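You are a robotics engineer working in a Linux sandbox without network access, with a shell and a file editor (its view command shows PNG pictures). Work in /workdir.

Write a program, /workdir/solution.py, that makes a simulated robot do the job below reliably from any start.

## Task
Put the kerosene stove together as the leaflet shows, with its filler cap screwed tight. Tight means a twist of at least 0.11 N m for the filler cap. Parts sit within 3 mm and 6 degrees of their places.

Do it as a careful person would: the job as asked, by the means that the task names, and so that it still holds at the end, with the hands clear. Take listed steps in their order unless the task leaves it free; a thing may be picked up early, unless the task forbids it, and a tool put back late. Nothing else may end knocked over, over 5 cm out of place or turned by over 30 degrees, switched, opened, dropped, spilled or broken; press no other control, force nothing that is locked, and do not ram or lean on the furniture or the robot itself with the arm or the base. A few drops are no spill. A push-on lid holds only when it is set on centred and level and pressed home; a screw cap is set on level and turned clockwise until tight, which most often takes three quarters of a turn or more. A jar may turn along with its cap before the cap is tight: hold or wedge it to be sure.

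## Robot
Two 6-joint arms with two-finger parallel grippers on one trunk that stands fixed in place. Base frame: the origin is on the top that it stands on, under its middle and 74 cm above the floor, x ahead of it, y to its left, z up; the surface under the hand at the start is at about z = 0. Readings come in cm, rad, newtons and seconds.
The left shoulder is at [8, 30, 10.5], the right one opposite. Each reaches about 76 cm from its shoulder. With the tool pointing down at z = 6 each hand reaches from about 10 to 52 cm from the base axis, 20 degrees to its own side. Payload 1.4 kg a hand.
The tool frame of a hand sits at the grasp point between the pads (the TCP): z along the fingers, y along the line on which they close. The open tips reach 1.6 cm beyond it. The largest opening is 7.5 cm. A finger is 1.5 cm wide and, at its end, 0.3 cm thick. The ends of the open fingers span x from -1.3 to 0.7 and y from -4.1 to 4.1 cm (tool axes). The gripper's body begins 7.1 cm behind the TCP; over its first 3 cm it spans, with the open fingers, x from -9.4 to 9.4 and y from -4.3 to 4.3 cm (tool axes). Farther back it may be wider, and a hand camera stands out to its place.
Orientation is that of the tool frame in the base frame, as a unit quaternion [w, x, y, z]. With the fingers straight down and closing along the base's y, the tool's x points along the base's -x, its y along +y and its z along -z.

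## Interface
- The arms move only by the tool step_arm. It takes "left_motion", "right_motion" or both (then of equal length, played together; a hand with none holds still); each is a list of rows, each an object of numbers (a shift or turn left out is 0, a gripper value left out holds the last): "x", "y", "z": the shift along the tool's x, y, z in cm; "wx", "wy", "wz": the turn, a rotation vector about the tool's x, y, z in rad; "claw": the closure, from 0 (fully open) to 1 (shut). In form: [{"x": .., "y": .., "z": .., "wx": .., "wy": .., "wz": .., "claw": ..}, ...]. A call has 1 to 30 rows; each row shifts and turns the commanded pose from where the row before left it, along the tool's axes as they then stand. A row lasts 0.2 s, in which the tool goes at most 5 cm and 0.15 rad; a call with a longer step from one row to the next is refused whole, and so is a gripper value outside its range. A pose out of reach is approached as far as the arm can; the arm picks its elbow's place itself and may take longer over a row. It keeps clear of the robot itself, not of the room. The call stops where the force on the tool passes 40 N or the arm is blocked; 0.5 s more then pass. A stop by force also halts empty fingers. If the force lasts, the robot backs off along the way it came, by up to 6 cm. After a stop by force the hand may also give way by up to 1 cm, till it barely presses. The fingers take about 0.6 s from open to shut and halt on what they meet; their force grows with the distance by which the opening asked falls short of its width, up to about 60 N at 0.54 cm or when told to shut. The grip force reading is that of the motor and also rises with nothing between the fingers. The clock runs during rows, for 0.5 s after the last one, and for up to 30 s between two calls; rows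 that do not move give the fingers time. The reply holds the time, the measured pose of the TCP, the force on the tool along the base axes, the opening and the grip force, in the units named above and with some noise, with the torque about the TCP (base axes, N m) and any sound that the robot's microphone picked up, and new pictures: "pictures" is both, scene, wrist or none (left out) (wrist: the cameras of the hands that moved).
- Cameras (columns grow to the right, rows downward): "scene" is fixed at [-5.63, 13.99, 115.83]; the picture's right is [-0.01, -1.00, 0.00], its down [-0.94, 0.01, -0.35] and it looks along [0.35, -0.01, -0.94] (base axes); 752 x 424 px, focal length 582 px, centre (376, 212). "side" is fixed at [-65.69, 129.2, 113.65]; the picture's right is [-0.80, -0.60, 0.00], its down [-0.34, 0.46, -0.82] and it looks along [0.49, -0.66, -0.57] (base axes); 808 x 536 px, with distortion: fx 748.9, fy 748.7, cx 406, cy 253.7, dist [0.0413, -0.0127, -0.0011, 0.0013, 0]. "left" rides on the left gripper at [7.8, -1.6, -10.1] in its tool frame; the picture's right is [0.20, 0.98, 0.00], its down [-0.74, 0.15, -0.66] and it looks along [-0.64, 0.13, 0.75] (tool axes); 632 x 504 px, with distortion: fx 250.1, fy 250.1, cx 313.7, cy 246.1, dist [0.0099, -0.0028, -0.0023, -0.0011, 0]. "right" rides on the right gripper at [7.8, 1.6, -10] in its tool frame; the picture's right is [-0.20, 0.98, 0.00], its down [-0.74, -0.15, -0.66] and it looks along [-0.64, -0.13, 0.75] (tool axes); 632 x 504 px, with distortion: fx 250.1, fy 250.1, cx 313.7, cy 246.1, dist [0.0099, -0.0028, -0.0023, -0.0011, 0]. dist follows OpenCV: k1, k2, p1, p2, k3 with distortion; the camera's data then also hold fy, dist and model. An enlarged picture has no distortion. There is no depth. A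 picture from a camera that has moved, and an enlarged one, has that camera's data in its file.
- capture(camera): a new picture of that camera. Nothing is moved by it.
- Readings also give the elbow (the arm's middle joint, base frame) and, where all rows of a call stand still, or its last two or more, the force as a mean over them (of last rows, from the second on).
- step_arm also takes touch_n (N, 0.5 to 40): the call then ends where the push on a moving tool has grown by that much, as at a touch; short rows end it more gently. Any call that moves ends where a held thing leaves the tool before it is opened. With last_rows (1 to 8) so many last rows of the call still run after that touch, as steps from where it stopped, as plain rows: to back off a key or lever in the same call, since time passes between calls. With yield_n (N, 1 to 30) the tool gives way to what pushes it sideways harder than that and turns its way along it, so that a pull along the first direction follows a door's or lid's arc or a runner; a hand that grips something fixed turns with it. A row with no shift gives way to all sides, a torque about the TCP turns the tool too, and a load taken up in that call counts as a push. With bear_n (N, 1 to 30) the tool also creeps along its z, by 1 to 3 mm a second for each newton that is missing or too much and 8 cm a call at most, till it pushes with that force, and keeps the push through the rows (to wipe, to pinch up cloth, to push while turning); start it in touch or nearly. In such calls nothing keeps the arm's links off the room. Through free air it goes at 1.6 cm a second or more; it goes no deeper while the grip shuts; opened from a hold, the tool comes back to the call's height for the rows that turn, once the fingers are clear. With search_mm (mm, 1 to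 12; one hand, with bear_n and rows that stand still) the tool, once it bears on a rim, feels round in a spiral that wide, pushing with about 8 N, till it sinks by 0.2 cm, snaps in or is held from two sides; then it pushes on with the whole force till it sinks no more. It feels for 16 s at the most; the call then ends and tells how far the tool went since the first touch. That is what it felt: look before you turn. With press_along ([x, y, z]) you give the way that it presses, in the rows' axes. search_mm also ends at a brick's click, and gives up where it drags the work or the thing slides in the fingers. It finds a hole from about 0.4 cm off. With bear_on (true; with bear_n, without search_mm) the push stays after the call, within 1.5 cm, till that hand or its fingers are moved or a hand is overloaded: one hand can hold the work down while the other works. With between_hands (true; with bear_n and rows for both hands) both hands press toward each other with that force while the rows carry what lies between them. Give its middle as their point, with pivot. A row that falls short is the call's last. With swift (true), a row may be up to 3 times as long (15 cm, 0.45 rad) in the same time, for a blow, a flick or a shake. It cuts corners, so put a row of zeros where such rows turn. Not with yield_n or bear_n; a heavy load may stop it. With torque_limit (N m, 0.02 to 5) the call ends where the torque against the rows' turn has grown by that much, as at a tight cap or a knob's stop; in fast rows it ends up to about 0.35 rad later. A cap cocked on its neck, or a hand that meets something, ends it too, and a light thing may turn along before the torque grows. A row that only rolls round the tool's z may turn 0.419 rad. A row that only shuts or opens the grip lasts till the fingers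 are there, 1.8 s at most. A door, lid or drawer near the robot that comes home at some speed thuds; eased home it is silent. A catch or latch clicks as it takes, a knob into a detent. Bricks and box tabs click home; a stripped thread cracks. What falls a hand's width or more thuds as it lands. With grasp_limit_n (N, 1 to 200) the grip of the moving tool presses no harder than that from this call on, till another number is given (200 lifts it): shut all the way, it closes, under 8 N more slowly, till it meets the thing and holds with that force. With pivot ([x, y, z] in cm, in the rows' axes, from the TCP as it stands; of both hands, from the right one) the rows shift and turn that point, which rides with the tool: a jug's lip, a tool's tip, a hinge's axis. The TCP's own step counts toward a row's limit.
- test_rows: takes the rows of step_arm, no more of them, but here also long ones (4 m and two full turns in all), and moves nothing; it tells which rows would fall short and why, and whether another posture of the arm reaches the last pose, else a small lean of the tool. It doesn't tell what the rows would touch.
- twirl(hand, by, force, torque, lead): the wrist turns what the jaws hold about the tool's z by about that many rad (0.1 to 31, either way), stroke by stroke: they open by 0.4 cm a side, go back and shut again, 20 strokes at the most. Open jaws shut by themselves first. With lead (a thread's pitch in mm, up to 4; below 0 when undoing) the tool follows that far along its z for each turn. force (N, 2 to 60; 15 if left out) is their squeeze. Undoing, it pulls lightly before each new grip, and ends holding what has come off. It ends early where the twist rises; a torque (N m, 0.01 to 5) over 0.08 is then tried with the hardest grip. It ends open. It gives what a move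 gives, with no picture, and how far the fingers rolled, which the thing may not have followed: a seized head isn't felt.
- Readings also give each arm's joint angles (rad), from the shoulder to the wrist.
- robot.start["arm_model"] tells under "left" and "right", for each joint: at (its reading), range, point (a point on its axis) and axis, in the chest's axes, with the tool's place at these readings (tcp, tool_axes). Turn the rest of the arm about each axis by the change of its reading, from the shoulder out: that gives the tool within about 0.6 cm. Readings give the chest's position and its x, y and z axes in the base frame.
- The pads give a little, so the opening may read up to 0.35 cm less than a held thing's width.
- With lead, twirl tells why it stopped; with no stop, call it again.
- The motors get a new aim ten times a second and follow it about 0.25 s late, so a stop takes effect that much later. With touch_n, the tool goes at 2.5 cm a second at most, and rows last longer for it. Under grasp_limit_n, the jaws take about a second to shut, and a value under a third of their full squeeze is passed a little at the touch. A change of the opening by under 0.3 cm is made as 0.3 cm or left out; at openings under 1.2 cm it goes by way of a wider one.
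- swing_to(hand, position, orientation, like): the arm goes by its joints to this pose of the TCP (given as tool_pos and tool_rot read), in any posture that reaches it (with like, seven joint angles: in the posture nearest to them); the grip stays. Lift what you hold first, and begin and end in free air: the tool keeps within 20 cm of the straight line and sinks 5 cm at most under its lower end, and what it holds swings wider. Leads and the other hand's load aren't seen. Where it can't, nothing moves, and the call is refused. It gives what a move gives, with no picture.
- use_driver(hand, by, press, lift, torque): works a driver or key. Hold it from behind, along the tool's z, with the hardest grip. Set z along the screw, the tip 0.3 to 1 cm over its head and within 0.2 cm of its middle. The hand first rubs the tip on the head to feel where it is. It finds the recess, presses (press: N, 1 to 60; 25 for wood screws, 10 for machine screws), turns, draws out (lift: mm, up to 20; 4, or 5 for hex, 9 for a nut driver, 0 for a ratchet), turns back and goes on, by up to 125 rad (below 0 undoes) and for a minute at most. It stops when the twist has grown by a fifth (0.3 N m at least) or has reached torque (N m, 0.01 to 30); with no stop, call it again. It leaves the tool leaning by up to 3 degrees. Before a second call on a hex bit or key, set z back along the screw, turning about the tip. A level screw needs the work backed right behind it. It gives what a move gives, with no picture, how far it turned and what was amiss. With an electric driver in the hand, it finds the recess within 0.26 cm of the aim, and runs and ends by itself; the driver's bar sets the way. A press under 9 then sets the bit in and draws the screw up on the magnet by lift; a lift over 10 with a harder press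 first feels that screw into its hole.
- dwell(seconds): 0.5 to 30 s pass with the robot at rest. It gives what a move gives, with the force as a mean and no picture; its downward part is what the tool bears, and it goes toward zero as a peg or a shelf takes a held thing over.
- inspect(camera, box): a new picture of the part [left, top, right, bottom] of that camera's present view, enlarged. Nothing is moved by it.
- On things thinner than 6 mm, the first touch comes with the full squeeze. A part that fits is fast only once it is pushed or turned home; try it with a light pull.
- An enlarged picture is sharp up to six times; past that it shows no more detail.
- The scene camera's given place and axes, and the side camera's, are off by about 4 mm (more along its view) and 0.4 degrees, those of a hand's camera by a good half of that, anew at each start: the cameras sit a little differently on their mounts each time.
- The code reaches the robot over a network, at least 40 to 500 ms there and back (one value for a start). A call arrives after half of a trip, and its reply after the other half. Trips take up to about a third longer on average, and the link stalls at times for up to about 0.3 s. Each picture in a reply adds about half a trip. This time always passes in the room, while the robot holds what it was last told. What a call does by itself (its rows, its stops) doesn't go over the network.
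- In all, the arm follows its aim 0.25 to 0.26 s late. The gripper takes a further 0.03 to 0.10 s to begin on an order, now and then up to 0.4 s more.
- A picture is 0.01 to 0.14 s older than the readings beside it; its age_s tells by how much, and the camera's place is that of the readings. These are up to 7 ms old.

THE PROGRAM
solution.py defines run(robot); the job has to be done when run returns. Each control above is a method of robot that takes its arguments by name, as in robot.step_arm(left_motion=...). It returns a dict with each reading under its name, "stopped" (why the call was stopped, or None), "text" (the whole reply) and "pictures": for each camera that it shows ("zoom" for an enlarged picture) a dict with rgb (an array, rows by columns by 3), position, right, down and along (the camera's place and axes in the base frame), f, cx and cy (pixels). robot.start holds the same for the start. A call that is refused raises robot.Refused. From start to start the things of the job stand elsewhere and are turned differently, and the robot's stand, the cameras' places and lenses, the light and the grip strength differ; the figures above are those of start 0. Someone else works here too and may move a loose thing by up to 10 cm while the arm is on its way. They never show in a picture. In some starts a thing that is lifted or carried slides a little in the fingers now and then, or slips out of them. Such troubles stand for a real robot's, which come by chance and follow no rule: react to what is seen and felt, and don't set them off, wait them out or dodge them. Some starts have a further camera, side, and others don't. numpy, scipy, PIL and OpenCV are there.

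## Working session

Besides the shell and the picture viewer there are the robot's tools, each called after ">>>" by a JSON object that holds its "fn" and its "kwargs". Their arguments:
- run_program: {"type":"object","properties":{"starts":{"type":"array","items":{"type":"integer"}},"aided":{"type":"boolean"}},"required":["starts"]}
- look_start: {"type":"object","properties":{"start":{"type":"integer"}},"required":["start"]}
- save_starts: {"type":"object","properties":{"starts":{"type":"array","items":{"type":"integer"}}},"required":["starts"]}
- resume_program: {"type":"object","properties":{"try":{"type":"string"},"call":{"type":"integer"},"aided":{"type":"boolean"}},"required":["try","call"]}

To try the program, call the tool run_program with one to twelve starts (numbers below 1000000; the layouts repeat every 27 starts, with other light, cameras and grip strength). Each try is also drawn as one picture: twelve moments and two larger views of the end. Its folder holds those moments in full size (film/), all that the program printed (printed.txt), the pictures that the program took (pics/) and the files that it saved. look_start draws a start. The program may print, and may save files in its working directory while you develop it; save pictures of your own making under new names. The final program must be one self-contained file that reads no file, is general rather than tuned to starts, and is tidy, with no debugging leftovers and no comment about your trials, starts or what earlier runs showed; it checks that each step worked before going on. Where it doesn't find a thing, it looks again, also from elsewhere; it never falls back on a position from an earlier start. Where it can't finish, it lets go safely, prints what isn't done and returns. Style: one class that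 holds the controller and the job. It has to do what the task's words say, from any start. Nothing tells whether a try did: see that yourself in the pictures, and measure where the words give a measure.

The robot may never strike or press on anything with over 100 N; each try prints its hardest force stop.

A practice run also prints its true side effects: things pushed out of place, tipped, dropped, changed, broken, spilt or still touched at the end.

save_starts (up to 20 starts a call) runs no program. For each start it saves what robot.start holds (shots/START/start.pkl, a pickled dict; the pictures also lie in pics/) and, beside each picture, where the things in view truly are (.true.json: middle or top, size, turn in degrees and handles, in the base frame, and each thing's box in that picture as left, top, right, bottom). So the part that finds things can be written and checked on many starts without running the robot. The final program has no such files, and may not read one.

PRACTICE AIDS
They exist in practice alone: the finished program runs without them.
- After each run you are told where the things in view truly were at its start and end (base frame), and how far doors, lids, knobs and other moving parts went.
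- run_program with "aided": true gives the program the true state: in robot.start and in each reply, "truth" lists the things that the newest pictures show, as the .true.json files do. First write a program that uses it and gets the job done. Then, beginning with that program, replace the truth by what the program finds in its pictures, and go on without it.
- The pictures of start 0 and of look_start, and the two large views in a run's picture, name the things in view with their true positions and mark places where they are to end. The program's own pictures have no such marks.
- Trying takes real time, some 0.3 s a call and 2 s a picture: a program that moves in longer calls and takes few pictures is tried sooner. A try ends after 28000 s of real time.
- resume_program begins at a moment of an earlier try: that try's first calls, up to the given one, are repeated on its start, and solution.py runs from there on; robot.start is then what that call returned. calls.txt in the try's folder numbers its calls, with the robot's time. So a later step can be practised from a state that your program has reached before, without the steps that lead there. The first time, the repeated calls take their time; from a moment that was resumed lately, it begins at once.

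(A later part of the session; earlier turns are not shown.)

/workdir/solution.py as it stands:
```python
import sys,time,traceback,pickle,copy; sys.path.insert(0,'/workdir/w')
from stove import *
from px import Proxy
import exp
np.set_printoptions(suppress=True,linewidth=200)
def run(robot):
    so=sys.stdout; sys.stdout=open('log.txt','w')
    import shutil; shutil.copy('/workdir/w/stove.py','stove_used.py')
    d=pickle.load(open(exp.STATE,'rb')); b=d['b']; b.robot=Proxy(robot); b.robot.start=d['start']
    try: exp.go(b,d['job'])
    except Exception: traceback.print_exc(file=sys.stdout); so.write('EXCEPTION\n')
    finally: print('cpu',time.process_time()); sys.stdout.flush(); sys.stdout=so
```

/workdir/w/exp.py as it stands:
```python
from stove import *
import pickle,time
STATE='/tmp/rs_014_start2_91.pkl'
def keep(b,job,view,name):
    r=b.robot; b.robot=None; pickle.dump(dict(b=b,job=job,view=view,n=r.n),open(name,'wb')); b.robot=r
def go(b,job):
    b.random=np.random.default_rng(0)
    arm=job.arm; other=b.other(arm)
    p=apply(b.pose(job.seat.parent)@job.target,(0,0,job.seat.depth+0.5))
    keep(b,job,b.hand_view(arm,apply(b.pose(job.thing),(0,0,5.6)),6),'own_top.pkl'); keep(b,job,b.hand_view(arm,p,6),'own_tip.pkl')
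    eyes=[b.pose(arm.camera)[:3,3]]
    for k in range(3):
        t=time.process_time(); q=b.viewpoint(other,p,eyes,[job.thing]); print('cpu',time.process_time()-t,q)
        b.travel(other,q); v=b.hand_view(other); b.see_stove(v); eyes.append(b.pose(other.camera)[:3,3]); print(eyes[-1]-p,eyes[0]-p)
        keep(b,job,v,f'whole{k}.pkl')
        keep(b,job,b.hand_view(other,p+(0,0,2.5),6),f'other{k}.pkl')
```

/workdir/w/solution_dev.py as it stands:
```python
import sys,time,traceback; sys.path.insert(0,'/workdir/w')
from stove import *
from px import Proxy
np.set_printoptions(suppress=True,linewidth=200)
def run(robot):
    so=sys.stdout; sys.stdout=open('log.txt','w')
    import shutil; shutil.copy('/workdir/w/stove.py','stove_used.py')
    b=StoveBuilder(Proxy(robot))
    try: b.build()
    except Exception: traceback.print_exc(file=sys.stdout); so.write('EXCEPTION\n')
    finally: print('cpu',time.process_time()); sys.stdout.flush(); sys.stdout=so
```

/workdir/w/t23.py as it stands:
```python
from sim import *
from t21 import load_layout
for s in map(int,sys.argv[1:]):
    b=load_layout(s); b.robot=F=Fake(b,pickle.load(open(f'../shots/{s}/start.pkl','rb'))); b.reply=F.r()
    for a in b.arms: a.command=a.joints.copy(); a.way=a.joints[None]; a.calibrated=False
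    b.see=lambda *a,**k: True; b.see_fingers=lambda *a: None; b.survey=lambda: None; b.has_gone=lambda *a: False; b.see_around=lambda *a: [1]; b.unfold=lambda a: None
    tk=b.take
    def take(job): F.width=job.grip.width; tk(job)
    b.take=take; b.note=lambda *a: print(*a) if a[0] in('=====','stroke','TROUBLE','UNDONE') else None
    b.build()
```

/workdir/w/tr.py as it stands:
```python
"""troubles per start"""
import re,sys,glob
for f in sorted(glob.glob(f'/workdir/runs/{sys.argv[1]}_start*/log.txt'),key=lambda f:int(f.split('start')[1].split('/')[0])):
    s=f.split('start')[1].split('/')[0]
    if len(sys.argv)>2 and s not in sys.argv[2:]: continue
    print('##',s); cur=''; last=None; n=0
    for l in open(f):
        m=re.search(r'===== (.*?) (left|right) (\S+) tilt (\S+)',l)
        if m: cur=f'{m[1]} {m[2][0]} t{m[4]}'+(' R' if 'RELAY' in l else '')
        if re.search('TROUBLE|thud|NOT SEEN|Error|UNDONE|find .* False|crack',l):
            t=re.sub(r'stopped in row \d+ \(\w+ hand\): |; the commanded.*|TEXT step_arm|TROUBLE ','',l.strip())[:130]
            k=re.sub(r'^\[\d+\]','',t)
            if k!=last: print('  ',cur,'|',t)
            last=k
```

```bash
cd /workdir/w && time python3 t23.py 0 5 2>&1 | cut -c1-120 | tail -50
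```

```text
===== cap left 5.181767663316033 tilt 0 w 3.1 t 44.40000000000008 
stroke [-59.342 120.658 120.658]
===== wick tube left 2.741418101069973 tilt 0.5 w 1.2 t 102.80000000000045 
===== wick tube left 2.8783380857940566 tilt 0.5 w 1.2 t 143.20000000000024 
===== wick tube left 2.7728441883282318 tilt 0.5 w 1.2 t 181.3999999999995 
===== wick tube left 2.700897620502352 tilt 0.35 w 1.2 t 211.59999999999886 
===== wick tube left 2.8759205901797102 tilt 0.65 w 1.2 t 241.19999999999825 
===== wick tube left 2.7996695053795433 tilt 0.5 w 1.2 t 273.79999999999757 
===== wick tube left 2.9719442929228626 tilt 0.65 w 1.2 t 311.7999999999968 
===== wick tube left 2.8789057122389137 tilt 0.65 w 1.2 t 343.1999999999961 
===== drum left 2.7155552528931115 tilt 0.65 w 0.3 t 374.39999999999543 
===== wide sleeve right 3.824109118362218 tilt 0.85 w 0.3 t 401.7999999999949 
===== narrow sleeve left 3.169089678962713 tilt 0.65 w 5.64 t 438.7999999999939 
===== spreader left 2.44467100231136 tilt 0.65 w 1.58 t 476.39999999999253 
===== leg left 3.2336950218332987 tilt 0.65 w 1.4 t 501.1999999999919 
===== leg left 2.8711556262751827 tilt 0.5 w 1.4 t 531.799999999993 
===== leg left 2.5181116191751833 tilt 0.5 w 1.4 t 567.199999999997 
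===== plate left 3.5003834683991046 tilt 0.5 w 5.95 t 601.0000000000003 
===== support left 3.2832115054203492 tilt 0.65 w 1.12 t 626.6000000000034 
===== support left 4.7591900626799575 tilt 0.65 w 4.3 t 658.4000000000073 
===== support left 10.097930874351817 tilt -0.15 w 1.12 t 686.60000000001 RELAY [18.  3.]
===== support left 2.737659170476448 tilt 0.65 w 1.12 t 713.6000000000134 
The stove is put together.
===== cap right 4.548193348075629 tilt 0 w 3.1 t 44.00000000000007 
stroke [-224.021  -44.021  -44.021]
===== wick tube right 2.3478503019502597 tilt 0.35 w 1.2 t 88.20000000000047 
===== wick tube right 2.3626214100072565 tilt 0.35 w 1.2 t 125.60000000000072 
===== wick tube right 2.3569481713417204 tilt 0.35 w 1.2 t 159.00000000000006 
===== wick tube right 2.371759493470231 tilt 0.35 w 1.2 t 191.1999999999992 
===== wick tube right 2.3011581974781627 tilt 0.2 w 1.2 t 218.1999999999984 
===== wick tube right 2.314080222451758 tilt 0.2 w 1.2 t 246.59999999999764 
===== wick tube right 2.5036763037266985 tilt 0.35 w 1.2 t 286.3999999999968 
===== wick tube right 2.3949314845056984 tilt 0.5 w 1.2 t 321.99999999999585 
===== drum right 2.366028823106592 tilt 0.5 w 0.3 t 347.7999999999952 
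===== wide sleeve right 2.916063772272774 tilt 0.65 w 0.3 t 375.9999999999946 
===== narrow sleeve right 2.886767302389437 tilt 0.65 w 5.64 t 405.7999999999939 
===== spreader right 3.174400076130903 tilt 0.5 w 1.58 t 439.1999999999932 
===== leg right 2.6054626718881133 tilt 0.65 w 1.4 t 461.7999999999926 
===== leg right 2.502408839438388 tilt 0.65 w 1.4 t 488.99999999999187 
===== leg right 2.5362975666189875 tilt 0.5 w 1.4 t 520.599999999992 
===== plate right 3.581862353217381 tilt 0.5 w 5.95 t 551.1999999999946 
===== support right 3.9795850251880527 tilt 0.65 w 1.12 t 580.5999999999972 
===== support right 5.257637115032623 tilt 0.65 w 4.3 t 612.4000000000001 
===== support right 5.343713649068753 tilt 0.85 w 1.12 t 643.000000000003 
The stove is put together.
real	0m35.463s
user	0m35.522s
sys	0m0.124s
```

```bash
cd /workdir && cp w/solution_dev.py solution.py && rm -rf w/src_017 && cp -r w/src w/src_017 && df -h /workdir /tmp | tail -2 && du -sh runs
```

```text
/dev/vda        252G  5.6G   76G   7% /
/dev/vda        252G  5.6G   76G   7% /
2.2G	runs
```

>>> {"fn": "run_program", "kwargs": {"starts": [27,28,2,30,5,6,34,13,16,26,47,52]}}

```text
start 27: the program ran to its end; ended at 660 s after 524 calls; force stops 0; side effects: none; picture: runs/017_start27/film.png
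truly, at the start (base frame, cm): stove tank middle [35.1, 16.1, 5.2], turned -97.0 degrees; wick tube middle [28.8, -7.3, 4.0], turned -88.0 degrees; wick tube middle [28.9, -10.9, 4.0], turned -88.0 degrees; wick tube middle [29.1, -14.5, 4.0], turned -88.0 degrees; wick tube middle [29.2, -18.1, 4.0], turned -88.0 degrees; wick tube middle [33.2, -7.1, 4.0], turned -88.0 degrees; wick tube middle [33.3, -10.7, 4.0], turned -88.0 degrees; wick tube middle [33.4, -14.3, 4.0], turned -88.0 degrees; wick tube middle [33.6, -17.9, 4.0], turned -88.0 degrees; draught drum middle [47.6, -9.3, 3.9], turned -84.0 degrees; wide burner sleeve middle [41.6, -31.3, 4.9], turned 95.0 degrees; narrow burner sleeve middle [8.7, 6.6, 5.7], turned 82.0 degrees; flame spreader middle [11.9, -5.7, 1.5], turned 69.0 degrees; stove leg middle [18.1, 44.5, 8.3], turned -66.0 degrees; stove leg middle [19.7, 40.8, 8.3], turned -66.0 degrees; stove leg middle [21.4, 37.2, 8.3], turned -66.0 degrees
truly, at the end (base frame, cm): stove tank middle [35.1, 16.1, 5.2], turned -97.0 degrees; wick tube middle [37.2, 19.9, 9.4], turned -52.0 degrees; wick tube middle [38.8, 14.1, 9.4], turned -67.0 degrees; wick tube middle [36.2, 12.1, 9.4], turned -86.0 degrees; wick tube middle [31.3, 18.2, 9.4], turned -53.0 degrees; wick tube middle [33.9, 20.2, 9.4], turned -52.0 degrees; wick tube middle [39.2, 17.3, 9.4], turned -37.0 degrees; wick tube middle [30.9, 15.1, 9.4], turned -67.0 degrees; wick tube middle [32.9, 12.4, 9.4], turned -53.0 degrees; draught drum middle [35.1, 16.0, 12.7], turned -60.0 degrees; wide burner sleeve middle [35.0, 16.2, 13.7], turned 153.0 degrees; narrow burner sleeve middle [35.1, 16.1, 14.5], turned 120.0 degrees; flame spreader middle [35.1, 16.0, 20.8], turned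 122.0 degrees; stove leg middle [31.2, 25.3, 13.7], turned -127.0 degrees; stove leg middle [32.8, -3.4, 0.7], turned -92.0 degrees; stove leg middle [29.0, 8.2, 13.7], turned 170.0 degrees

start 28: the program ran to its end; ended at 944 s after 516 calls; force stops 0; side effects: none; picture: runs/017_start28/film.png
truly, at the start (base frame, cm): stove tank middle [37.6, 25.7, 5.2], turned -89.0 degrees; wick tube middle [26.7, 5.3, 4.0], turned -107.0 degrees; wick tube middle [25.6, 1.8, 4.0], turned -107.0 degrees; wick tube middle [24.6, -1.6, 4.0], turned -107.0 degrees; wick tube middle [23.5, -5.0, 4.0], turned -107.0 degrees; wick tube middle [30.9, 4.0, 4.0], turned -107.0 degrees; wick tube middle [29.8, 0.5, 4.0], turned -107.0 degrees; wick tube middle [28.8, -2.9, 4.0], turned -107.0 degrees; wick tube middle [27.7, -6.4, 4.0], turned -107.0 degrees; draught drum middle [43.3, 0.1, 3.9], turned -85.0 degrees; wide burner sleeve middle [49.5, -20.6, 4.9], turned 101.0 degrees; narrow burner sleeve middle [15.9, 16.7, 5.7], turned -82.0 degrees; flame spreader middle [12.7, 3.9, 1.5], turned -70.0 degrees; stove leg middle [12.1, 49.8, 8.3], turned -53.0 degrees; stove leg middle [14.5, 46.6, 8.3], turned -53.0 degrees; stove leg middle [16.8, 43.4, 8.3], turned -53.0 degrees
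truly, at the end (base frame, cm): stove tank middle [37.6, 25.7, 5.2], turned -89.0 degrees; wick tube middle [41.6, 24.2, 9.4], turned -44.0 degrees; wick tube middle [39.3, 21.8, 9.4], turned -91.0 degrees; wick tube middle [36.0, 21.7, 9.4], turned -28.0 degrees; wick tube middle [33.6, 24.0, 9.4], turned -27.0 degrees; wick tube middle [39.0, 29.7, 9.4], turned -74.0 degrees; wick tube middle [41.4, 27.5, 9.4], turned -57.0 degrees; wick tube middle [33.5, 27.3, 9.4], turned -60.0 degrees; wick tube middle [35.8, 29.6, 9.4], turned -25.0 degrees; draught drum middle [37.7, 25.7, 12.7], turned -53.0 degrees; wide burner sleeve middle [37.5, 25.8, 13.7], turned -127.0 degrees; narrow burner sleeve middle [37.7, 25.7, 14.5], turned -5.0 degrees; flame spreader middle [37.7, 25.7, 20.8], turned -42.0 degrees; stove leg middle [47.6, 26.0, 13.7], turned -136.0 degrees; stove leg middle [32.8, 17.0, 13.7], turned -106.0 degrees; stove leg middle [32.4, 34.3, 13.7], turned -73.0 degrees

start 2: the program ran to its end; ended at 1078 s after 591 calls; force stops 0; side effects: none; picture: runs/017_start2/film.png
truly, at the start (base frame, cm): stove tank middle [36.0, -24.4, 5.2], turned -95.0 degrees; wick tube middle [26.5, -47.2, 4.0], turned -94.0 degrees; wick tube middle [26.2, -50.8, 4.0], turned -94.0 degrees; wick tube middle [26.0, -54.4, 4.0], turned -94.0 degrees; wick tube middle [25.8, -57.9, 4.0], turned -94.0 degrees; wick tube middle [30.8, -47.4, 4.0], turned -94.0 degrees; wick tube middle [30.6, -51.0, 4.0], turned -94.0 degrees; wick tube middle [30.4, -54.6, 4.0], turned -94.0 degrees; wick tube middle [30.2, -58.2, 4.0], turned -94.0 degrees; draught drum middle [50.2, -49.1, 3.9], turned 173.0 degrees; wide burner sleeve middle [20.8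, -70.9, 4.9], turned 159.0 degrees; narrow burner sleeve middle [34.7, -75.7, 5.7], turned -46.0 degrees; flame spreader middle [9.5, -48.0, 1.5], turned -44.0 degrees; stove leg middle [21.7, 5.4, 8.3], turned -87.0 degrees; stove leg middle [21.9, 1.4, 8.3], turned -87.0 degrees; stove leg middle [22.1, -2.6, 8.3], turned -87.0 degrees
truly, at the end (base frame, cm): stove tank middle [36.0, -24.4, 5.2], turned -95.0 degrees; wick tube middle [34.0, -28.1, 9.4], turned -65.0 degrees; wick tube middle [37.9, -20.6, 9.4], turned 26.0 degrees; wick tube middle [40.1, -23.1, 9.4], turned -4.0 degrees; wick tube middle [34.7, -20.2, 9.4], turned -20.0 degrees; wick tube middle [39.8, -26.4, 9.4], turned -97.0 degrees; wick tube middle [37.3, -28.4, 9.4], turned -4.0 degrees; wick tube middle [31.9, -25.6, 9.4], turned -35.0 degrees; wick tube middle [32.2, -22.4, 9.4], turned -4.0 degrees; draught drum middle [36.0, -24.4, 12.7], turned -144.0 degrees; wide burner sleeve middle [36.1, -24.3, 13.7], turned -117.0 degrees; narrow burner sleeve middle [36.1, -24.3, 14.5], turned 24.0 degrees; flame spreader middle [36.1, -24.2, 20.8], turned 86.0 degrees; stove leg middle [30.2, -32.6, 13.7], turned -154.0 degrees; stove leg middle [31.8, -15.3, 13.7], turned -156.0 degrees; stove leg middle [46.0, -25.2, 13.7], turned -124.0 degrees

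start 30: the program ran to its end; ended at 1067 s after 622 calls; force stops 0; side effects: none; picture: runs/017_start30/film.png
truly, at the start (base frame, cm): stove tank middle [40.9, 19.7, 5.2], turned -82.0 degrees; wick tube middle [22.7, -7.0, 4.0], turned -94.0 degrees; wick tube middle [22.4, -10.6, 4.0], turned -94.0 degrees; wick tube middle [22.2, -14.2, 4.0], turned -94.0 degrees; wick tube middle [21.9, -17.8, 4.0], turned -94.0 degrees; wick tube middle [27.1, -7.4, 4.0], turned -94.0 degrees; wick tube middle [26.8, -11.0, 4.0], turned -94.0 degrees; wick tube middle [26.6, -14.5, 4.0], turned -94.0 degrees; wick tube middle [26.3, -18.1, 4.0], turned -94.0 degrees; draught drum middle [42.6, -8.7, 3.9], turned -11.0 degrees; wide burner sleeve middle [27.6, -28.8, 4.9], turned 82.0 degrees; narrow burner sleeve middle [10.8, -3.8, 5.7], turned 166.0 degrees; flame spreader middle [21.4, 4.5, 1.5], turned -79.0 degrees; stove leg middle [23.0, 46.4, 8.3], turned -90.0 degrees; stove leg middle [23.0, 42.4, 8.3], turned -90.0 degrees; stove leg middle [23.0, 38.4, 8.3], turned -90.0 degrees
truly, at the end (base frame, cm): stove tank middle [40.9, 19.7, 5.2], turned -82.0 degrees; wick tube middle [37.2, 17.5, 9.4], turned -65.0 degrees; wick tube middle [45.0, 18.7, 9.4], turned -37.0 degrees; wick tube middle [39.8, 15.5, 9.4], turned -34.0 degrees; wick tube middle [44.6, 22.0, 9.4], turned 12.0 degrees; wick tube middle [38.7, 23.4, 9.4], turned -34.0 degrees; wick tube middle [43.0, 16.1, 9.4], turned -69.0 degrees; wick tube middle [36.7, 20.7, 9.4], turned -50.0 degrees; wick tube middle [41.9, 23.9, 9.4], turned -37.0 degrees; draught drum middle [40.9, 19.6, 12.7], turned 14.0 degrees; wide burner sleeve middle [40.9, 19.7, 13.7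], turned 118.0 degrees; narrow burner sleeve middle [40.9, 19.7, 14.5], turned -140.0 degrees; flame spreader middle [41.0, 19.6, 20.8], turned -42.0 degrees; stove leg middle [50.8, 21.2, 13.7], turned -172.0 degrees; stove leg middle [37.2, 10.4, 13.7], turned -157.0 degrees; stove leg middle [34.6, 27.6, 13.7], turned -125.0 degrees

start 5: the program ran to its end; ended at 766 s after 463 calls; force stops 0; side effects: none; picture: runs/017_start5/film.png
truly, at the start (base frame, cm): stove tank middle [33.2, -25.5, 5.2], turned 178.0 degrees; wick tube middle [22.2, -50.7, 4.0], turned -104.0 degrees; wick tube middle [21.3, -54.2, 4.0], turned -104.0 degrees; wick tube middle [20.4, -57.7, 4.0], turned -104.0 degrees; wick tube middle [19.6, -61.2, 4.0], turned -104.0 degrees; wick tube middle [26.4, -51.7, 4.0], turned -104.0 degrees; wick tube middle [25.6, -55.2, 4.0], turned -104.0 degrees; wick tube middle [24.7, -58.7, 4.0], turned -104.0 degrees; wick tube middle [23.8, -62.2, 4.0], turned -104.0 degrees; draught drum middle [45.2, -52.9, 3.9], turned -82.0 degrees; wide burner sleeve middle [35.1, -75.7, 4.9], turned -98.0 degrees; narrow burner sleeve middle [50.6, -27.8, 5.7], turned 88.0 degrees; flame spreader middle [11.5, -16.7, 1.5], turned -84.0 degrees; stove leg middle [23.4, 2.6, 8.3], turned -85.0 degrees; stove leg middle [23.7, -1.4, 8.3], turned -85.0 degrees; stove leg middle [24.0, -5.3, 8.3], turned -85.0 degrees
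truly, at the end (base frame, cm): stove tank middle [33.2, -25.5, 5.2], turned 178.0 degrees; wick tube middle [34.6, -29.5, 9.4], turned -49.0 degrees; wick tube middle [31.6, -21.4, 9.4], turned -47.0 degrees; wick tube middle [37.1, -24.0, 9.4], turned -1.0 degrees; wick tube middle [29.1, -26.9, 9.4], turned -17.0 degrees; wick tube middle [29.3, -23.7, 9.4], turned -30.0 degrees; wick tube middle [31.4, -29.3, 9.4], turned -16.0 degrees; wick tube middle [37.0, -27.2, 9.4], turned -16.0 degrees; wick tube middle [34.9, -21.6, 9.4], turned 1.0 degrees; draught drum middle [33.1, -25.3, 12.7], turned -54.0 degrees; wide burner sleeve middle [33.2, -25.4, 13.7], turned -42.0 degrees; narrow burner sleeve middle [33.3, -25.4, 14.5], turned 56.0 degrees; flame spreader middle [33.3, -25.4, 20.8], turned -86.0 degrees; stove leg middle [24.7, -20.1, 13.7], turned -140.0 degrees; stove leg middle [32.8, -35.5, 13.7], turned -168.0 degrees; stove leg middle [42.0, -20.8, 13.7], turned -169.0 degrees

start 6: the program ran to its end; ended at 1016 s after 667 calls; force stops 0; side effects: none; picture: runs/017_start6/film.png
truly, at the start (base frame, cm): stove tank middle [41.8, -4.0, 5.2], turned 2.0 degrees; wick tube middle [22.5, -37.3, 4.0], turned -88.0 degrees; wick tube middle [22.6, -40.9, 4.0], turned -88.0 degrees; wick tube middle [22.8, -44.5, 4.0], turned -88.0 degrees; wick tube middle [22.9, -48.1, 4.0], turned -88.0 degrees; wick tube middle [26.9, -37.1, 4.0], turned -88.0 degrees; wick tube middle [27.0, -40.7, 4.0], turned -88.0 degrees; wick tube middle [27.2, -44.3, 4.0], turned -88.0 degrees; wick tube middle [27.3, -47.9, 4.0], turned -88.0 degrees; draught drum middle [45.0, -26.3, 3.9], turned -87.0 degrees; wide burner sleeve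 middle [56.0, -45.9, 4.9], turned -90.0 degrees; narrow burner sleeve middle [17.0, -12.9, 5.7], turned -157.0 degrees; flame spreader middle [27.9, -25.9, 1.5], turned -22.0 degrees; stove leg middle [24.5, 18.9, 8.3], turned -90.0 degrees; stove leg middle [24.5, 14.9, 8.3], turned -90.0 degrees; stove leg middle [24.5, 10.9, 8.3], turned -90.0 degrees
truly, at the end (base frame, cm): stove tank middle [41.8, -4.0, 5.2], turned 2.0 degrees; wick tube middle [40.2, -7.9, 9.4], turned -91.0 degrees; wick tube middle [37.7, -2.5, 9.4], turned 31.0 degrees; wick tube middle [45.8, -5.5, 9.4], turned -17.0 degrees; wick tube middle [43.3, 0.0, 9.4], turned 46.0 degrees; wick tube middle [43.5, -7.9, 9.4], turned -16.0 degrees; wick tube middle [40.0, 0.0, 9.4], turned -58.0 degrees; wick tube middle [45.7, -2.2, 9.4], turned -45.0 degrees; wick tube middle [37.9, -5.7, 9.4], turned -14.0 degrees; draught drum middle [41.9, -3.9, 12.7], turned -55.0 degrees; wide burner sleeve middle [41.8, -4.0, 13.7], turned -46.0 degrees; narrow burner sleeve middle [41.9, -3.9, 14.5], turned 144.0 degrees; flame spreader middle [41.9, -3.9, 20.8], turned 26.0 degrees; stove leg middle [41.5, 6.0, 13.7], turned -131.0 degrees; stove leg middle [33.3, -9.2, 13.7], turned -113.0 degrees; stove leg middle [50.6, -8.7, 13.7], turned -114.0 degrees

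start 34: the program ran to its end; ended at 1010 s after 620 calls; force stops 0; side effects: none; picture: runs/017_start34/film.png
truly, at the start (base frame, cm): stove tank middle [36.4, -22.8, 5.2], turned -89.0 degrees; wick tube middle [21.4, -52.9, 4.0], turned -88.0 degrees; wick tube middle [21.5, -56.5, 4.0], turned -88.0 degrees; wick tube middle [21.6, -60.1, 4.0], turned -88.0 degrees; wick tube middle [21.7, -63.7, 4.0], turned -88.0 degrees; wick tube middle [25.8, -52.8, 4.0], turned -88.0 degrees; wick tube middle [25.9, -56.4, 4.0], turned -88.0 degrees; wick tube middle [26.0, -60.0, 4.0], turned -88.0 degrees; wick tube middle [26.1, -63.6, 4.0], turned -88.0 degrees; draught drum middle [40.4, -54.1, 3.9], turned 17.0 degrees; wide burner sleeve middle [41.7, -73.9, 4.9], turned -79.0 degrees; narrow burner sleeve middle [16.4, -30.4, 5.7], turned 40.0 degrees; flame spreader middle [4.5, -47.7, 1.5], turned -95.0 degrees; stove leg middle [20.6, 6.5, 8.3], turned -99.0 degrees; stove leg middle [19.9, 2.5, 8.3], turned -99.0 degrees; stove leg middle [19.3, -1.4, 8.3], turned -99.0 degrees
truly, at the end (base frame, cm): stove tank middle [36.3, -22.8, 5.2], turned -89.0 degrees; wick tube middle [32.4, -21.3, 9.4], turned 1.0 degrees; wick tube middle [38.0, -26.7, 9.4], turned -63.0 degrees; wick tube middle [34.5, -18.9, 9.4], turned -15.0 degrees; wick tube middle [40.3, -24.3, 9.4], turned -33.0 degrees; wick tube middle [37.8, -18.9, 9.4], turned 49.0 degrees; wick tube middle [34.8, -26.8, 9.4], turned -29.0 degrees; wick tube middle [40.2, -21.1, 9.4], turned 2.0 degrees; wick tube middle [32.4, -24.5, 9.4], turned -13.0 degrees; draught drum middle [36.4, -22.8, 12.7], turned 64.0 degrees; wide burner sleeve middle [36.4,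 -22.8, 13.7], turned -14.0 degrees; narrow burner sleeve middle [36.4, -22.8, 14.5], turned 13.0 degrees; flame spreader middle [36.4, -22.7, 20.8], turned -17.0 degrees; stove leg middle [46.3, -22.6, 13.7], turned -131.0 degrees; stove leg middle [31.1, -14.3, 13.7], turned -164.0 degrees; stove leg middle [31.5, -31.6, 13.7], turned -161.0 degrees

start 13: the program ran to its end; ended at 954 s after 626 calls; force stops 0; side effects: none; picture: runs/017_start13/film.png
truly, at the start (base frame, cm): stove tank middle [39.7, -4.7, 5.2], turned -4.0 degrees; wick tube middle [17.7, -32.5, 4.0], turned -92.0 degrees; wick tube middle [17.6, -36.1, 4.0], turned -92.0 degrees; wick tube middle [17.4, -39.7, 4.0], turned -92.0 degrees; wick tube middle [17.3, -43.3, 4.0], turned -92.0 degrees; wick tube middle [22.1, -32.6, 4.0], turned -92.0 degrees; wick tube middle [22.0, -36.2, 4.0], turned -92.0 degrees; wick tube middle [21.8, -39.8, 4.0], turned -92.0 degrees; wick tube middle [21.7, -43.4, 4.0], turned -92.0 degrees; draught drum middle [46.9, -32.5, 3.9], turned -86.0 degrees; wide burner sleeve middle [38.0, -52.7, 4.9], turned 46.0 degrees; narrow burner sleeve middle [23.5, -54.6, 5.7], turned -71.0 degrees; flame spreader middle [16.0, -12.7, 1.5], turned 145.0 degrees; stove leg middle [15.7, 18.3, 8.3], turned -62.0 degrees; stove leg middle [17.6, 14.8, 8.3], turned -62.0 degrees; stove leg middle [19.5, 11.2, 8.3], turned -62.0 degrees
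truly, at the end (base frame, cm): stove tank middle [39.7, -4.7, 5.2], turned -4.0 degrees; wick tube middle [35.8, -2.7, 9.4], turned -111.0 degrees; wick tube middle [37.7, -8.5, 9.4], turned 46.0 degrees; wick tube middle [41.1, -8.7, 9.4], turned 26.0 degrees; wick tube middle [35.6, -6.1, 9.4], turned 24.0 degrees; wick tube middle [41.5, -0.8, 9.4], turned 28.0 degrees; wick tube middle [43.6, -6.5, 9.4], turned 10.0 degrees; wick tube middle [38.3, -0.6, 9.4], turned -79.0 degrees; wick tube middle [43.7, -3.3, 9.4], turned 13.0 degrees; draught drum middle [39.7, -4.6, 12.7], turned -45.0 degrees; wide burner sleeve middle [39.7, -4.6, 13.7], turned 128.0 degrees; narrow burner sleeve middle [39.7, -4.6, 14.5], turned 30.0 degrees; flame spreader middle [39.7, -4.5, 20.8], turned 83.0 degrees; stove leg middle [30.6, 11.5, 0.7], turned -35.0 degrees; stove leg middle [30.7, -9.0, 13.7], turned -80.0 degrees; stove leg middle [40.3, 5.3, 13.7], turned -33.0 degrees

start 16: the program ran to its end; ended at 850 s after 521 calls; force stops 0; side effects: none; picture: runs/017_start16/film.png
truly, at the start (base frame, cm): stove tank middle [35.0, 25.0, 5.2], turned -90.0 degrees; wick tube middle [10.9, 0.9, 4.0], turned -71.0 degrees; wick tube middle [12.1, -2.5, 4.0], turned -71.0 degrees; wick tube middle [13.3, -5.9, 4.0], turned -71.0 degrees; wick tube middle [14.4, -9.3, 4.0], turned -71.0 degrees; wick tube middle [15.1, 2.3, 4.0], turned -71.0 degrees; wick tube middle [16.2, -1.1, 4.0], turned -71.0 degrees; wick tube middle [17.4, -4.5, 4.0], turned -71.0 degrees; wick tube middle [18.6, -7.9, 4.0], turned -71.0 degrees; draught drum middle [41.5, 0.3, 3.9], turned -79.0 degrees; wide burner sleeve middle [48.1, -18.3, 4.9], turned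 -86.0 degrees; narrow burner sleeve middle [54.2, 17.5, 5.7], turned 135.0 degrees; flame spreader middle [15.5, 15.8, 1.5], turned 124.0 degrees; stove leg middle [15.2, 51.1, 8.3], turned -119.0 degrees; stove leg middle [13.3, 47.5, 8.3], turned -119.0 degrees; stove leg middle [11.4, 44.0, 8.3], turned -119.0 degrees
truly, at the end (base frame, cm): stove tank middle [35.0, 25.0, 5.2], turned -90.0 degrees; wick tube middle [36.6, 29.0, 9.4], turned 49.0 degrees; wick tube middle [39.0, 23.4, 9.4], turned -34.0 degrees; wick tube middle [33.3, 29.0, 9.4], turned 0.0 degrees; wick tube middle [31.0, 26.7, 9.4], turned -15.0 degrees; wick tube middle [36.7, 21.1, 9.4], turned -63.0 degrees; wick tube middle [38.9, 26.7, 9.4], turned 16.0 degrees; wick tube middle [31.0, 23.4, 9.4], turned -30.0 degrees; wick tube middle [33.3, 21.1, 9.4], turned -15.0 degrees; draught drum middle [35.1, 25.0, 12.7], turned -49.0 degrees; wide burner sleeve middle [35.0, 25.0, 13.7], turned -38.0 degrees; narrow burner sleeve middle [35.1, 25.0, 14.5], turned 105.0 degrees; flame spreader middle [35.2, 25.0, 20.8], turned -65.0 degrees; stove leg middle [45.0, 25.0, 13.7], turned 148.0 degrees; stove leg middle [30.0, 33.7, 13.7], turned 180.0 degrees; stove leg middle [30.0, 16.4, 13.7], turned 137.0 degrees

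start 26: the program ran to its end; ended at 1226 s after 741 calls; force stops 0; side effects: none; picture: runs/017_start26/film.png
truly, at the start (base frame, cm): stove tank middle [36.5, 15.4, 5.2], turned -92.0 degrees; wick tube middle [26.1, -6.5, 4.0], turned -98.0 degrees; wick tube middle [25.6, -10.0, 4.0], turned -98.0 degrees; wick tube middle [25.1, -13.6, 4.0], turned -98.0 degrees; wick tube middle [24.6, -17.2, 4.0], turned -98.0 degrees; wick tube middle [30.5, -7.1, 4.0], turned -98.0 degrees; wick tube middle [30.0, -10.6, 4.0], turned -98.0 degrees; wick tube middle [29.5, -14.2, 4.0], turned -98.0 degrees; wick tube middle [29.0, -17.8, 4.0], turned -98.0 degrees; draught drum middle [43.5, -8.9, 3.9], turned 3.0 degrees; wide burner sleeve middle [47.6, -30.2, 4.9], turned 142.0 degrees; narrow burner sleeve middle [15.4, 4.1, 5.7], turned -49.0 degrees; flame spreader middle [10.1, -14.8, 1.5], turned -174.0 degrees; stove leg middle [19.6, 46.7, 8.3], turned -79.0 degrees; stove leg middle [20.4, 42.7, 8.3], turned -79.0 degrees; stove leg middle [21.1, 38.8, 8.3], turned -79.0 degrees
truly, at the end (base frame, cm): stove tank middle [36.5, 15.4, 5.2], turned -92.0 degrees; wick tube middle [32.4, 13.8, 9.4], turned -59.0 degrees; wick tube middle [34.9, 19.3, 9.4], turned -14.0 degrees; wick tube middle [40.5, 16.9, 9.4], turned 1.0 degrees; wick tube middle [34.7, 11.5, 9.4], turned -61.0 degrees; wick tube middle [40.4, 13.6, 9.4], turned -63.0 degrees; wick tube middle [38.2, 19.3, 9.4], turned -44.0 degrees; wick tube middle [38.0, 11.4, 9.4], turned -77.0 degrees; wick tube middle [32.5, 17.1, 9.4], turned -62.0 degrees; draught drum middle [36.5, 15.2, 12.7], turned 16.0 degrees; wide burner sleeve middle [36.6, 15.3, 13.7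], turned 159.0 degrees; narrow burner sleeve middle [36.5, 15.3, 14.5], turned -144.0 degrees; flame spreader middle [36.6, 15.3, 20.8], turned -99.0 degrees; stove leg middle [31.2, 6.9, 13.7], turned 136.0 degrees; stove leg middle [46.5, 15.1, 13.7], turned 175.0 degrees; stove leg middle [31.7, 24.2, 13.7], turned -106.0 degrees

start 47: the program ran to its end; ended at 893 s after 539 calls; force stops 0; side effects: none; picture: runs/017_start47/film.png
truly, at the start (base frame, cm): stove tank middle [44.6, 15.6, 5.2], turned -1.0 degrees; wick tube middle [26.2, -4.3, 4.0], turned -106.0 degrees; wick tube middle [25.2, -7.7, 4.0], turned -106.0 degrees; wick tube middle [24.2, -11.2, 4.0], turned -106.0 degrees; wick tube middle [23.2, -14.6, 4.0], turned -106.0 degrees; wick tube middle [30.5, -5.5, 4.0], turned -106.0 degrees; wick tube middle [29.4, -9.0, 4.0], turned -106.0 degrees; wick tube middle [28.4, -12.4, 4.0], turned -106.0 degrees; wick tube middle [27.4, -15.9, 4.0], turned -106.0 degrees; draught drum middle [44.0, -7.2, 3.9], turned -80.0 degrees; wide burner sleeve middle [38.4, -28.7, 4.9], turned -153.0 degrees; narrow burner sleeve middle [1.4, -14.3, 5.7], turned -46.0 degrees; flame spreader middle [7.3, 10.3, 1.5], turned -9.0 degrees; stove leg middle [24.2, 46.3, 8.3], turned -104.0 degrees; stove leg middle [23.2, 42.4, 8.3], turned -104.0 degrees; stove leg middle [22.2, 38.5, 8.3], turned -104.0 degrees
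truly, at the end (base frame, cm): stove tank middle [44.6, 15.6, 5.2], turned -1.0 degrees; wick tube middle [40.5, 14.0, 9.4], turned -75.0 degrees; wick tube middle [46.1, 11.7, 9.4], turned -79.0 degrees; wick tube middle [46.2, 19.6, 9.4], turned -46.0 degrees; wick tube middle [42.8, 11.6, 9.4], turned -61.0 degrees; wick tube middle [48.5, 13.9, 9.4], turned -76.0 degrees; wick tube middle [48.5, 17.2, 9.4], turned 1.0 degrees; wick tube middle [40.6, 17.3, 9.4], turned -60.0 degrees; wick tube middle [42.9, 19.6, 9.4], turned -76.0 degrees; draught drum middle [44.6, 15.6, 12.7], turned -64.0 degrees; wide burner sleeve middle [44.6, 15.6, 13.7], turned -10.0 degrees; narrow burner sleeve middle [44.6, 15.6, 14.5], turned 61.0 degrees; flame spreader middle [44.7, 15.6, 20.8], turned 95.0 degrees; stove leg middle [35.8, 10.7, 13.7], turned -177.0 degrees; stove leg middle [44.7, 25.6, 13.7], turned 179.0 degrees; stove leg middle [22.2, 38.5, 8.3], turned -104.0 degrees

start 52: the program ran to its end; ended at 862 s after 580 calls; force stops 0; side effects: none; picture: runs/017_start52/film.png
truly, at the start (base frame, cm): stove tank middle [34.7, 4.7, 5.2], turned -97.0 degrees; wick tube middle [27.6, -12.5, 4.0], turned -87.0 degrees; wick tube middle [27.8, -16.1, 4.0], turned -87.0 degrees; wick tube middle [27.9, -19.7, 4.0], turned -87.0 degrees; wick tube middle [28.1, -23.3, 4.0], turned -87.0 degrees; wick tube middle [32.0, -12.3, 4.0], turned -87.0 degrees; wick tube middle [32.2, -15.9, 4.0], turned -87.0 degrees; wick tube middle [32.3, -19.5, 4.0], turned -87.0 degrees; wick tube middle [32.5, -23.1, 4.0], turned -87.0 degrees; draught drum middle [46.5, -19.6, 3.9], turned -77.0 degrees; wide burner sleeve middle [51.9, -43.1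, 4.9], turned -143.0 degrees; narrow burner sleeve middle [24.2, -36.5, 5.7], turned -23.0 degrees; flame spreader middle [9.3, -10.0, 1.5], turned -87.0 degrees; stove leg middle [19.6, 38.0, 8.3], turned -80.0 degrees; stove leg middle [20.3, 34.0, 8.3], turned -80.0 degrees; stove leg middle [21.0, 30.1, 8.3], turned -80.0 degrees
truly, at the end (base frame, cm): stove tank middle [34.8, 4.7, 5.2], turned -97.0 degrees; wick tube middle [30.9, 6.8, 9.4], turned -68.0 degrees; wick tube middle [35.9, 0.6, 9.4], turned -83.0 degrees; wick tube middle [38.5, 2.5, 9.4], turned -36.0 degrees; wick tube middle [33.5, 8.8, 9.4], turned -3.0 degrees; wick tube middle [30.6, 3.5, 9.4], turned -98.0 degrees; wick tube middle [38.9, 5.9, 9.4], turned -79.0 degrees; wick tube middle [36.9, 8.4, 9.4], turned -48.0 degrees; wick tube middle [32.6, 0.9, 9.4], turned -52.0 degrees; draught drum middle [34.7, 4.7, 12.7], turned -40.0 degrees; wide burner sleeve middle [34.7, 4.7, 13.7], turned -94.0 degrees; narrow burner sleeve middle [34.7, 4.7, 14.5], turned 89.0 degrees; flame spreader middle [34.8, 4.7, 20.8], turned -153.0 degrees; stove leg middle [30.8, 13.9, 13.7], turned -111.0 degrees; stove leg middle [44.7, 3.5, 13.7], turned -97.0 degrees; stove leg middle [28.7, -3.3, 13.7], turned -174.0 degrees
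```

```bash
cd /workdir/w && python3 tr.py 017 2>&1 | cut -c1-200; cd ../runs; for d in 017_*; do echo "$d $(tail -3 $d/log.txt | tr '\n' ' ' | cut -c1-200)"; done
```

```text
## 2
   leg r t0.65 | [344] HELD NOT SEEN
   support r t0.65 | [462] out of reach
## 5
## 6
   support l t0.65 | [468] out of reach
   support r t0.65 | [621] the support does not go in
## 13
   leg r t0.65 | [352]  heard: thud | the held thing left the tool
   leg r t0.65 | [352] the held thing left the tool
   leg r t0.65 | [415] the leg rack is not where it was
## 16
   spreader l t0.5 | [296] the held thing left the tool
   spreader l t0.5 | [315] the spreader is not where it was
   leg l t0.65 | [391] HELD NOT SEEN
## 26
   wide sleeve r t0.85 | [281] the held thing left the tool
   support l t-0.5 R | [529] out of reach
## 27
   leg l t0.5 | [353] the leg slipped out of the fingers
   leg l t0.5 | [355]  heard: thud
   leg l t0.5 | [400] no way to take the leg to its place
## 28
   wide sleeve r t0.5 R | [254] the wide sleeve is not where it was
   spreader l t0.5 | [329] the held thing left the tool
   leg l t0.85 | [408] HELD NOT SEEN
## 30
   support l t0.05 R | [476] out of reach
## 34
   leg r t0.65 | [417] HELD NOT SEEN
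   plate r t0.35 R | [434] the plate is not where it was
   support r t0.65 | [539] the right arm fell short
## 47
   leg l t0.5 | [405] no way to take the leg to its place
## 52
   leg l t0.65 | [384] a place is out of the left arm's reach
017_start13 Stopped, as the leg could not be put in place. Not in place: leg, plate, support, support, support cpu 39.448359574 
017_start16 [519] seated [-0.08  0.11  0.    0.12  0.09  0.39] felt -0.51 True The stove is put together. cpu 44.918266372 
017_start2 [589] seated [-0.25 -0.04 -0.04 -0.23  0.26  0.43] felt 0.84 True The stove is put together. cpu 66.993355705 
017_start26 Stopped, as the support could not be put in place. Not in place: support cpu 219.127782837 
017_start27 Stopped, as the leg could not be put in place. Not in place: leg, plate, support, support, support cpu 35.513590086 
017_start28 [514] seated [-0.11  0.04  0.05 -0.2  -0.01  0.52] felt 0.5 True The stove is put together. cpu 39.107695694 
017_start30 [620] seated [ 0.16  0.01 -0.12  0.15  0.1   0.6 ] felt 0.18 True The stove is put together. cpu 67.458065213 
017_start34 [618] seated [ 0.11  0.06 -0.21  0.15  0.02  0.74] felt 0.14 True The stove is put together. cpu 49.023654592 
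017_start47 Stopped, as the leg could not be put in place. Not in place: leg, plate, support, support, support cpu 141.539504781 
017_start5 [461] seated [ 0.09 -0.01  0.09 -0.18 -0.28  0.14] felt 0.76 True The stove is put together. cpu 32.074794078 
017_start52 [578] seated [-0.23  0.06  0.2  -0.52  0.23  0.74] felt -0.27 True The stove is put together. cpu 38.647555312 
017_start6 [665] seated [ 0. -0.  0.  0. -0.  0.] felt 2.22 False The stove is put together. cpu 38.38069209 
```

```bash
cd /workdir/w && ls ../runs/017_start6/film | head -20; . seg.sh; cat seg.sh; seg 017_start13 345 626 | grep -v "  miss\|  check\|  see" | cut -c1-170 | head -70
```

```text
00_0s.png
01_42s.png
02_84s.png
03_127s.png
04_190s.png
05_262s.png
06_369s.png
07_511s.png
08_704s.png
09_790s.png
10_927s.png
11_1016s.png
seg () 
{ 
    awk -v a=$2 -v b=$3 '{n=substr($1,2)+0} n>=a&&n<=b' ../runs/$1/log.txt | sed 's/  */ /g' | cut -c1-150
}
[345] see drum True share 0.85 shown 0.24 sur 0 rank 0 [ 0. -0.01 0.01 0.2 0.25 0.17]
[345] see wide sleeve True share 0.91 shown 0.57 sur 0 rank 0 [-0. -0. -0. 0.01 -0.04 0.11]
[345] see narrow sleeve True share 0.96 shown 0.12 sur 0 rank 0 [-0. -0. 0. 0.1 -0.12 -0.01]
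[345] see spreader True share 0.81 shown 1.00 sur 2 rank 0 [-0.01 -0. 0. -0.77 -0.29 0.13]
[345] see spreader True share 0.79 shown 1.00 sur 0 rank 0 [-0.01 0.01 0. -0.07 -0.08 0.04]
[345] seated [-0.01 0.01 -0. -0.67 -0.28 0.14] felt -0.07 True
[345] ===== leg right 3.49 tilt 0.65 w 1.4 t 562.8 
[347] see support True share 0.75 shown 1.00 sur 5 rank 0 [-0.05 0. -0.05 0.86 -3.39 -0.66]
[347] see leg rack True share 0.76 shown 0.32 sur 16 rank 0 [ 0.03 0.05 -0.04 1.22 -1.07 -0.12]
[347] see leg True share 0.77 shown 0.58 sur 1 rank 0 [-0. 0.03 0. 0.07 -0.5 -0.14]
[348] miss [ 0.01 -0.08 -0. 0.16 0.16 1.99]
[349] miss [-0.07 -0.01 -0.08 -0.16 0.09 -0.78]
[350] width 1.3 58.0 astray [0.03 0.06 0.08 0.35 0.1 0.71]
[351] lifted 4.5 5.59 1.3
[352] TEXT step_arm heard: thud | stopped in row 8 (right hand): the held thing left the tool; the commanded pose is now the measured one
[352] TROUBLE stopped in row 8 (right hand): the held thing left the tool; the commanded pose is now the measured one
[367] check tank 0.71 0.42 10.16
[367] check plate 0.89 1.0 2.1
[367] check wick rack 0.64 1.0 1.97
[367] check leg rack 0.77 0.96 0.18
[367] check support 0.79 1.0 0.86
[367] check support 0.74 1.0 0.05
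[367] check support 0.79 1.0 0.43
[367] choose leg 0.8
[367] find leg [-0.1 -0.08 2.06 16.07 18.2 0.8 ]
[367] ===== leg left 3.58 tilt 0.65 w 1.4 t 586.6 
[370] see tank True share 0.58 shown 0.20 sur 1 rank 0 [-0.02 0.01 -0.01 -0.28 -1.21 -0.07]
[370] see leg rack True share 0.76 shown 0.35 sur 4 rank 0 [-0.02 0.03 0.02 0.06 0.78 -0.74]
[370] see leg True share 0.87 shown 0.59 sur 0 rank 0 [-0.02 0.01 0. 0.02 0.07 0. ]
[371] miss [-0.03 0.01 0.03 0.98 -1.47 0.08]
[372] miss [-0. 0.01 -0.05 0.46 -1.29 1.03]
[373] miss [-0.03 -0.06 -0.01 0.44 -0.03 2.7 ]
[374] miss [ 0.09 0.1 -0.06 -1.2 1.29 0.2 ]
[375] miss [ 0.09 0.1 -0.05 -0.07 0.18 -0.53]
[376] width 1.3 57.5 astray [0.06 0.13 0.01 0.48 0.02 0.3 ]
[377] lifted 4.5 5.71 1.3
[379] see drum True share 0.70 shown 0.29 sur 3 rank 0 [ 0.01 -0.03 0.01 1.22 -1.6 -0.76]
[379] see wide sleeve True share 0.83 shown 0.48 sur 4 rank 0 [-0.01 0.02 0.01 0.64 0.2 0.19]
[379] see narrow sleeve True share 0.85 shown 0.09 sur 3 rank 0 [ 0.01 0.01 0.01 0.13 -0.52 -0.06]
[379] see spreader True share 0.74 shown 1.00 sur 1 rank 0 [ 0.02 -0.01 -0. -0.16 0.25 -0.27]
[379] see leg True share 0.79 shown 0.59 sur 0 rank 0 [ 0.01 -0.03 0.01 0.29 -0.03 0.28]
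[381] see tank True share 0.65 shown 0.09 sur 1 rank 0 [-0.01 -0.01 0.03 0.38 0.2 0.94]
[381] see drum True share 0.80 shown 0.33 sur 13 rank 0 [ 0.03 -0.02 -0.01 -1.07 -0.15 0.7 ]
[381] see wide sleeve True share 0.85 shown 0.31 sur 2 rank 0 [ 0.01 0.02 0. 0.08 -0.14 -0.25]
[381] see spreader True share 0.82 shown 0.50 sur 2 rank 0 [-0. 0.01 0.01 0.08 0.49 -0.24]
[381] see leg True share 0.84 shown 0.54 sur 0 rank 0 [ 0.01 -0.02 0.01 0.09 -0.01 -0.07]
[381] miss [-0.02 -0.02 0.04 2.78 -0.42 -1.49]
[382] miss [-0.03 -0.03 0.03 2.07 0.22 2.32]
[383] miss [-0.06 -0.03 0.01 -0.64 1.02 3.08]
[384] miss [-0.11 -0.03 0.07 0.13 -0.64 2.26]
[385] dip [-0.28 -0.23 0.01 -1.28 -1. 2.37] F [-1.4, 2.4, -0.9]
[386] down [-0.11 -0.08 -0.06 -1.02 0.03 -2.61] F [4.1, -2.5, 1.4]
[387] down [-0.1 -0.07 -0.14 -1.18 -0.7 -0.21] F [3.4, -2.5, 1.3]
[388] down [-0.04 -0. -0.16 -0.95 -0.65 0.04] F [4.8, -3.9, 3.4]
[391] see drum True share 0.82 shown 0.47 sur 2 rank 0 [ 0.01 -0.02 -0.02 -0.81 -0.31 -0.71]
[391] see wide sleeve True share 0.81 shown 0.60 sur 2 rank 0 [-0.02 0.01 0. 0.3 -0.1 0.05]
[391] see spreader True share 0.81 shown 1.00 sur 0 rank 0 [ 0.01 -0. -0. -0.05 -0.03 0.01]
[391] see leg True share 0.72 shown 0.79 sur 2 rank 0 [ 0.01 -0.04 -0.01 0.06 -0.77 0.11]
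[391] see leg True share 0.73 shown 0.80 sur 0 rank 0 [-0.01 -0.01 -0. 0.03 -0.13 -0.03]
[391] seated [ 0.01 -0.05 -0. 0.09 -0.63 0.03] felt -0.04 True
[391] ===== leg left 3.31 tilt 0.65 w 1.4 t 623.9 
[393] see plate True share 0.70 shown 1.00 sur 1 rank 0 [-0. -0.01 0.01 1.22 0.69 -0.76]
[393] see leg rack True share 0.53 shown 0.55 sur 2 rank 0 [ 0.01 -0.03 -0. 0.21 -0.21 0.31]
[393] see leg True share 0.89 shown 0.80 sur 0 rank 0 [ 0.01 -0.03 0. -0.1 -0.11 -0.02]
[394] miss [ 0.03 0.05 -0.03 0.29 0.06 -1.07]
[395] width 1.27 57.3 astray [0.02 0.06 0.02 0.48 0.21 0.98]
[396] lifted 4.5 5.58 1.3
[398] see tank True share 0.76 shown 0.10 sur 1 rank 0 [-0.01 -0.02 0.01 1.05 -0.35 0.63]
[398] see drum True share 0.64 shown 0.58 sur 10 rank 0 [ 0.04 0.01 0.01 0.67 -0.77 -0.7 ]
[398] see wide sleeve True share 0.83 shown 0.59 sur 1 rank 0 [ 0.01 0. 0. -0.05 -0.17 -0.07]
```

```bash
cd /workdir/w && cat t27.py; . seg.sh; seg 017_start13 399 626 | grep -v "  miss\|  check\| see \|down\|dip" | cut -c1-170 | head -40; sed -n '350,358p' ../runs/017_start13/calls.txt | cut -c1-150
```

```text
from dbg import *
run=sys.argv[1]; ns=list(map(int,sys.argv[3:])); L=calls(run); fs=[]
for n in ns:
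    for c in L[n][2]['pictures']: fs.append((n,picfile(run,n,c)))
mont([f for _,f in fs],int(sys.argv[2]),'/tmp/m.png',labels=[n for n,_ in fs])
[400] miss [-0.07 -0.09 -0.02 3.03 -3.62 3.46]
[401] miss [-0.06 0.01 0. -0.23 -2.42 1.8 ]
[402] miss [-0.01 -0.01 -0.06 -1.57 1.62 1.95]
[403] miss [ 0. -0.01 -0.11 -0.33 0.55 -0.62]
[410] seated [ 0.05 -0.03 -0. -0.31 0.46 0.02] felt -0.95 True
[410] ===== leg right 3.86 tilt 0.65 w 1.4 t 647.9 
[415] TROUBLE the leg rack is not where it was
[430] check tank 0.7 0.44 19.87
[430] check plate 0.89 1.0 2.01
[430] check wick rack 0.65 1.0 1.9
[430] check support 0.79 1.0 0.91
[430] check support 0.73 1.0 0.04
[430] check support 0.8 1.0 0.42
[430] ===== leg right 4.37 tilt 0.65 w 1.4 t 680.1 
[433] TROUBLE the leg rack is not where it was
[448] check tank 0.7 0.44 19.68
[448] check plate 0.89 1.0 1.96
[448] check wick rack 0.65 1.0 1.9
[448] check support 0.79 1.0 0.9
[448] check support 0.73 1.0 0.04
[448] check support 0.8 1.0 0.43
[448] ===== leg right 4.6 tilt 0.65 w 1.4 t 705.4 
[451] TROUBLE the leg rack is not where it was
[465] check tank 0.71 0.44 19.25
[465] check plate 0.89 1.0 1.89
[465] check wick rack 0.65 1.0 1.94
[465] check support 0.79 1.0 0.86
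[465] check support 0.73 1.0 0.05
[465] check support 0.82 1.0 0.5
[465] ===== leg right 5.22 tilt 0.85 w 1.4 t 728.7 
[468] TROUBLE the leg rack is not where it was
[483] check tank 0.7 0.44 19.96
[483] check plate 0.88 1.0 1.81
[483] check wick rack 0.65 1.0 1.86
[483] check support 0.81 1.0 0.82
[483] check support 0.73 1.0 0.02
[483] check support 0.8 1.0 0.44
[483] ===== leg right 5.36 tilt 0.65 w 1.4 t 754.2 
[486] TROUBLE the leg rack is not where it was
[501] check tank 0.71 0.44 19.98
350 571.2 s step_arm
351 572.8 s step_arm
352 575.7 s step_arm
353 575.7 s capture
354 576.8 s step_arm
355 577.6 s swing_to
356 582.2 s step_arm
357 586.6 s step_arm
358 586.8 s capture
```

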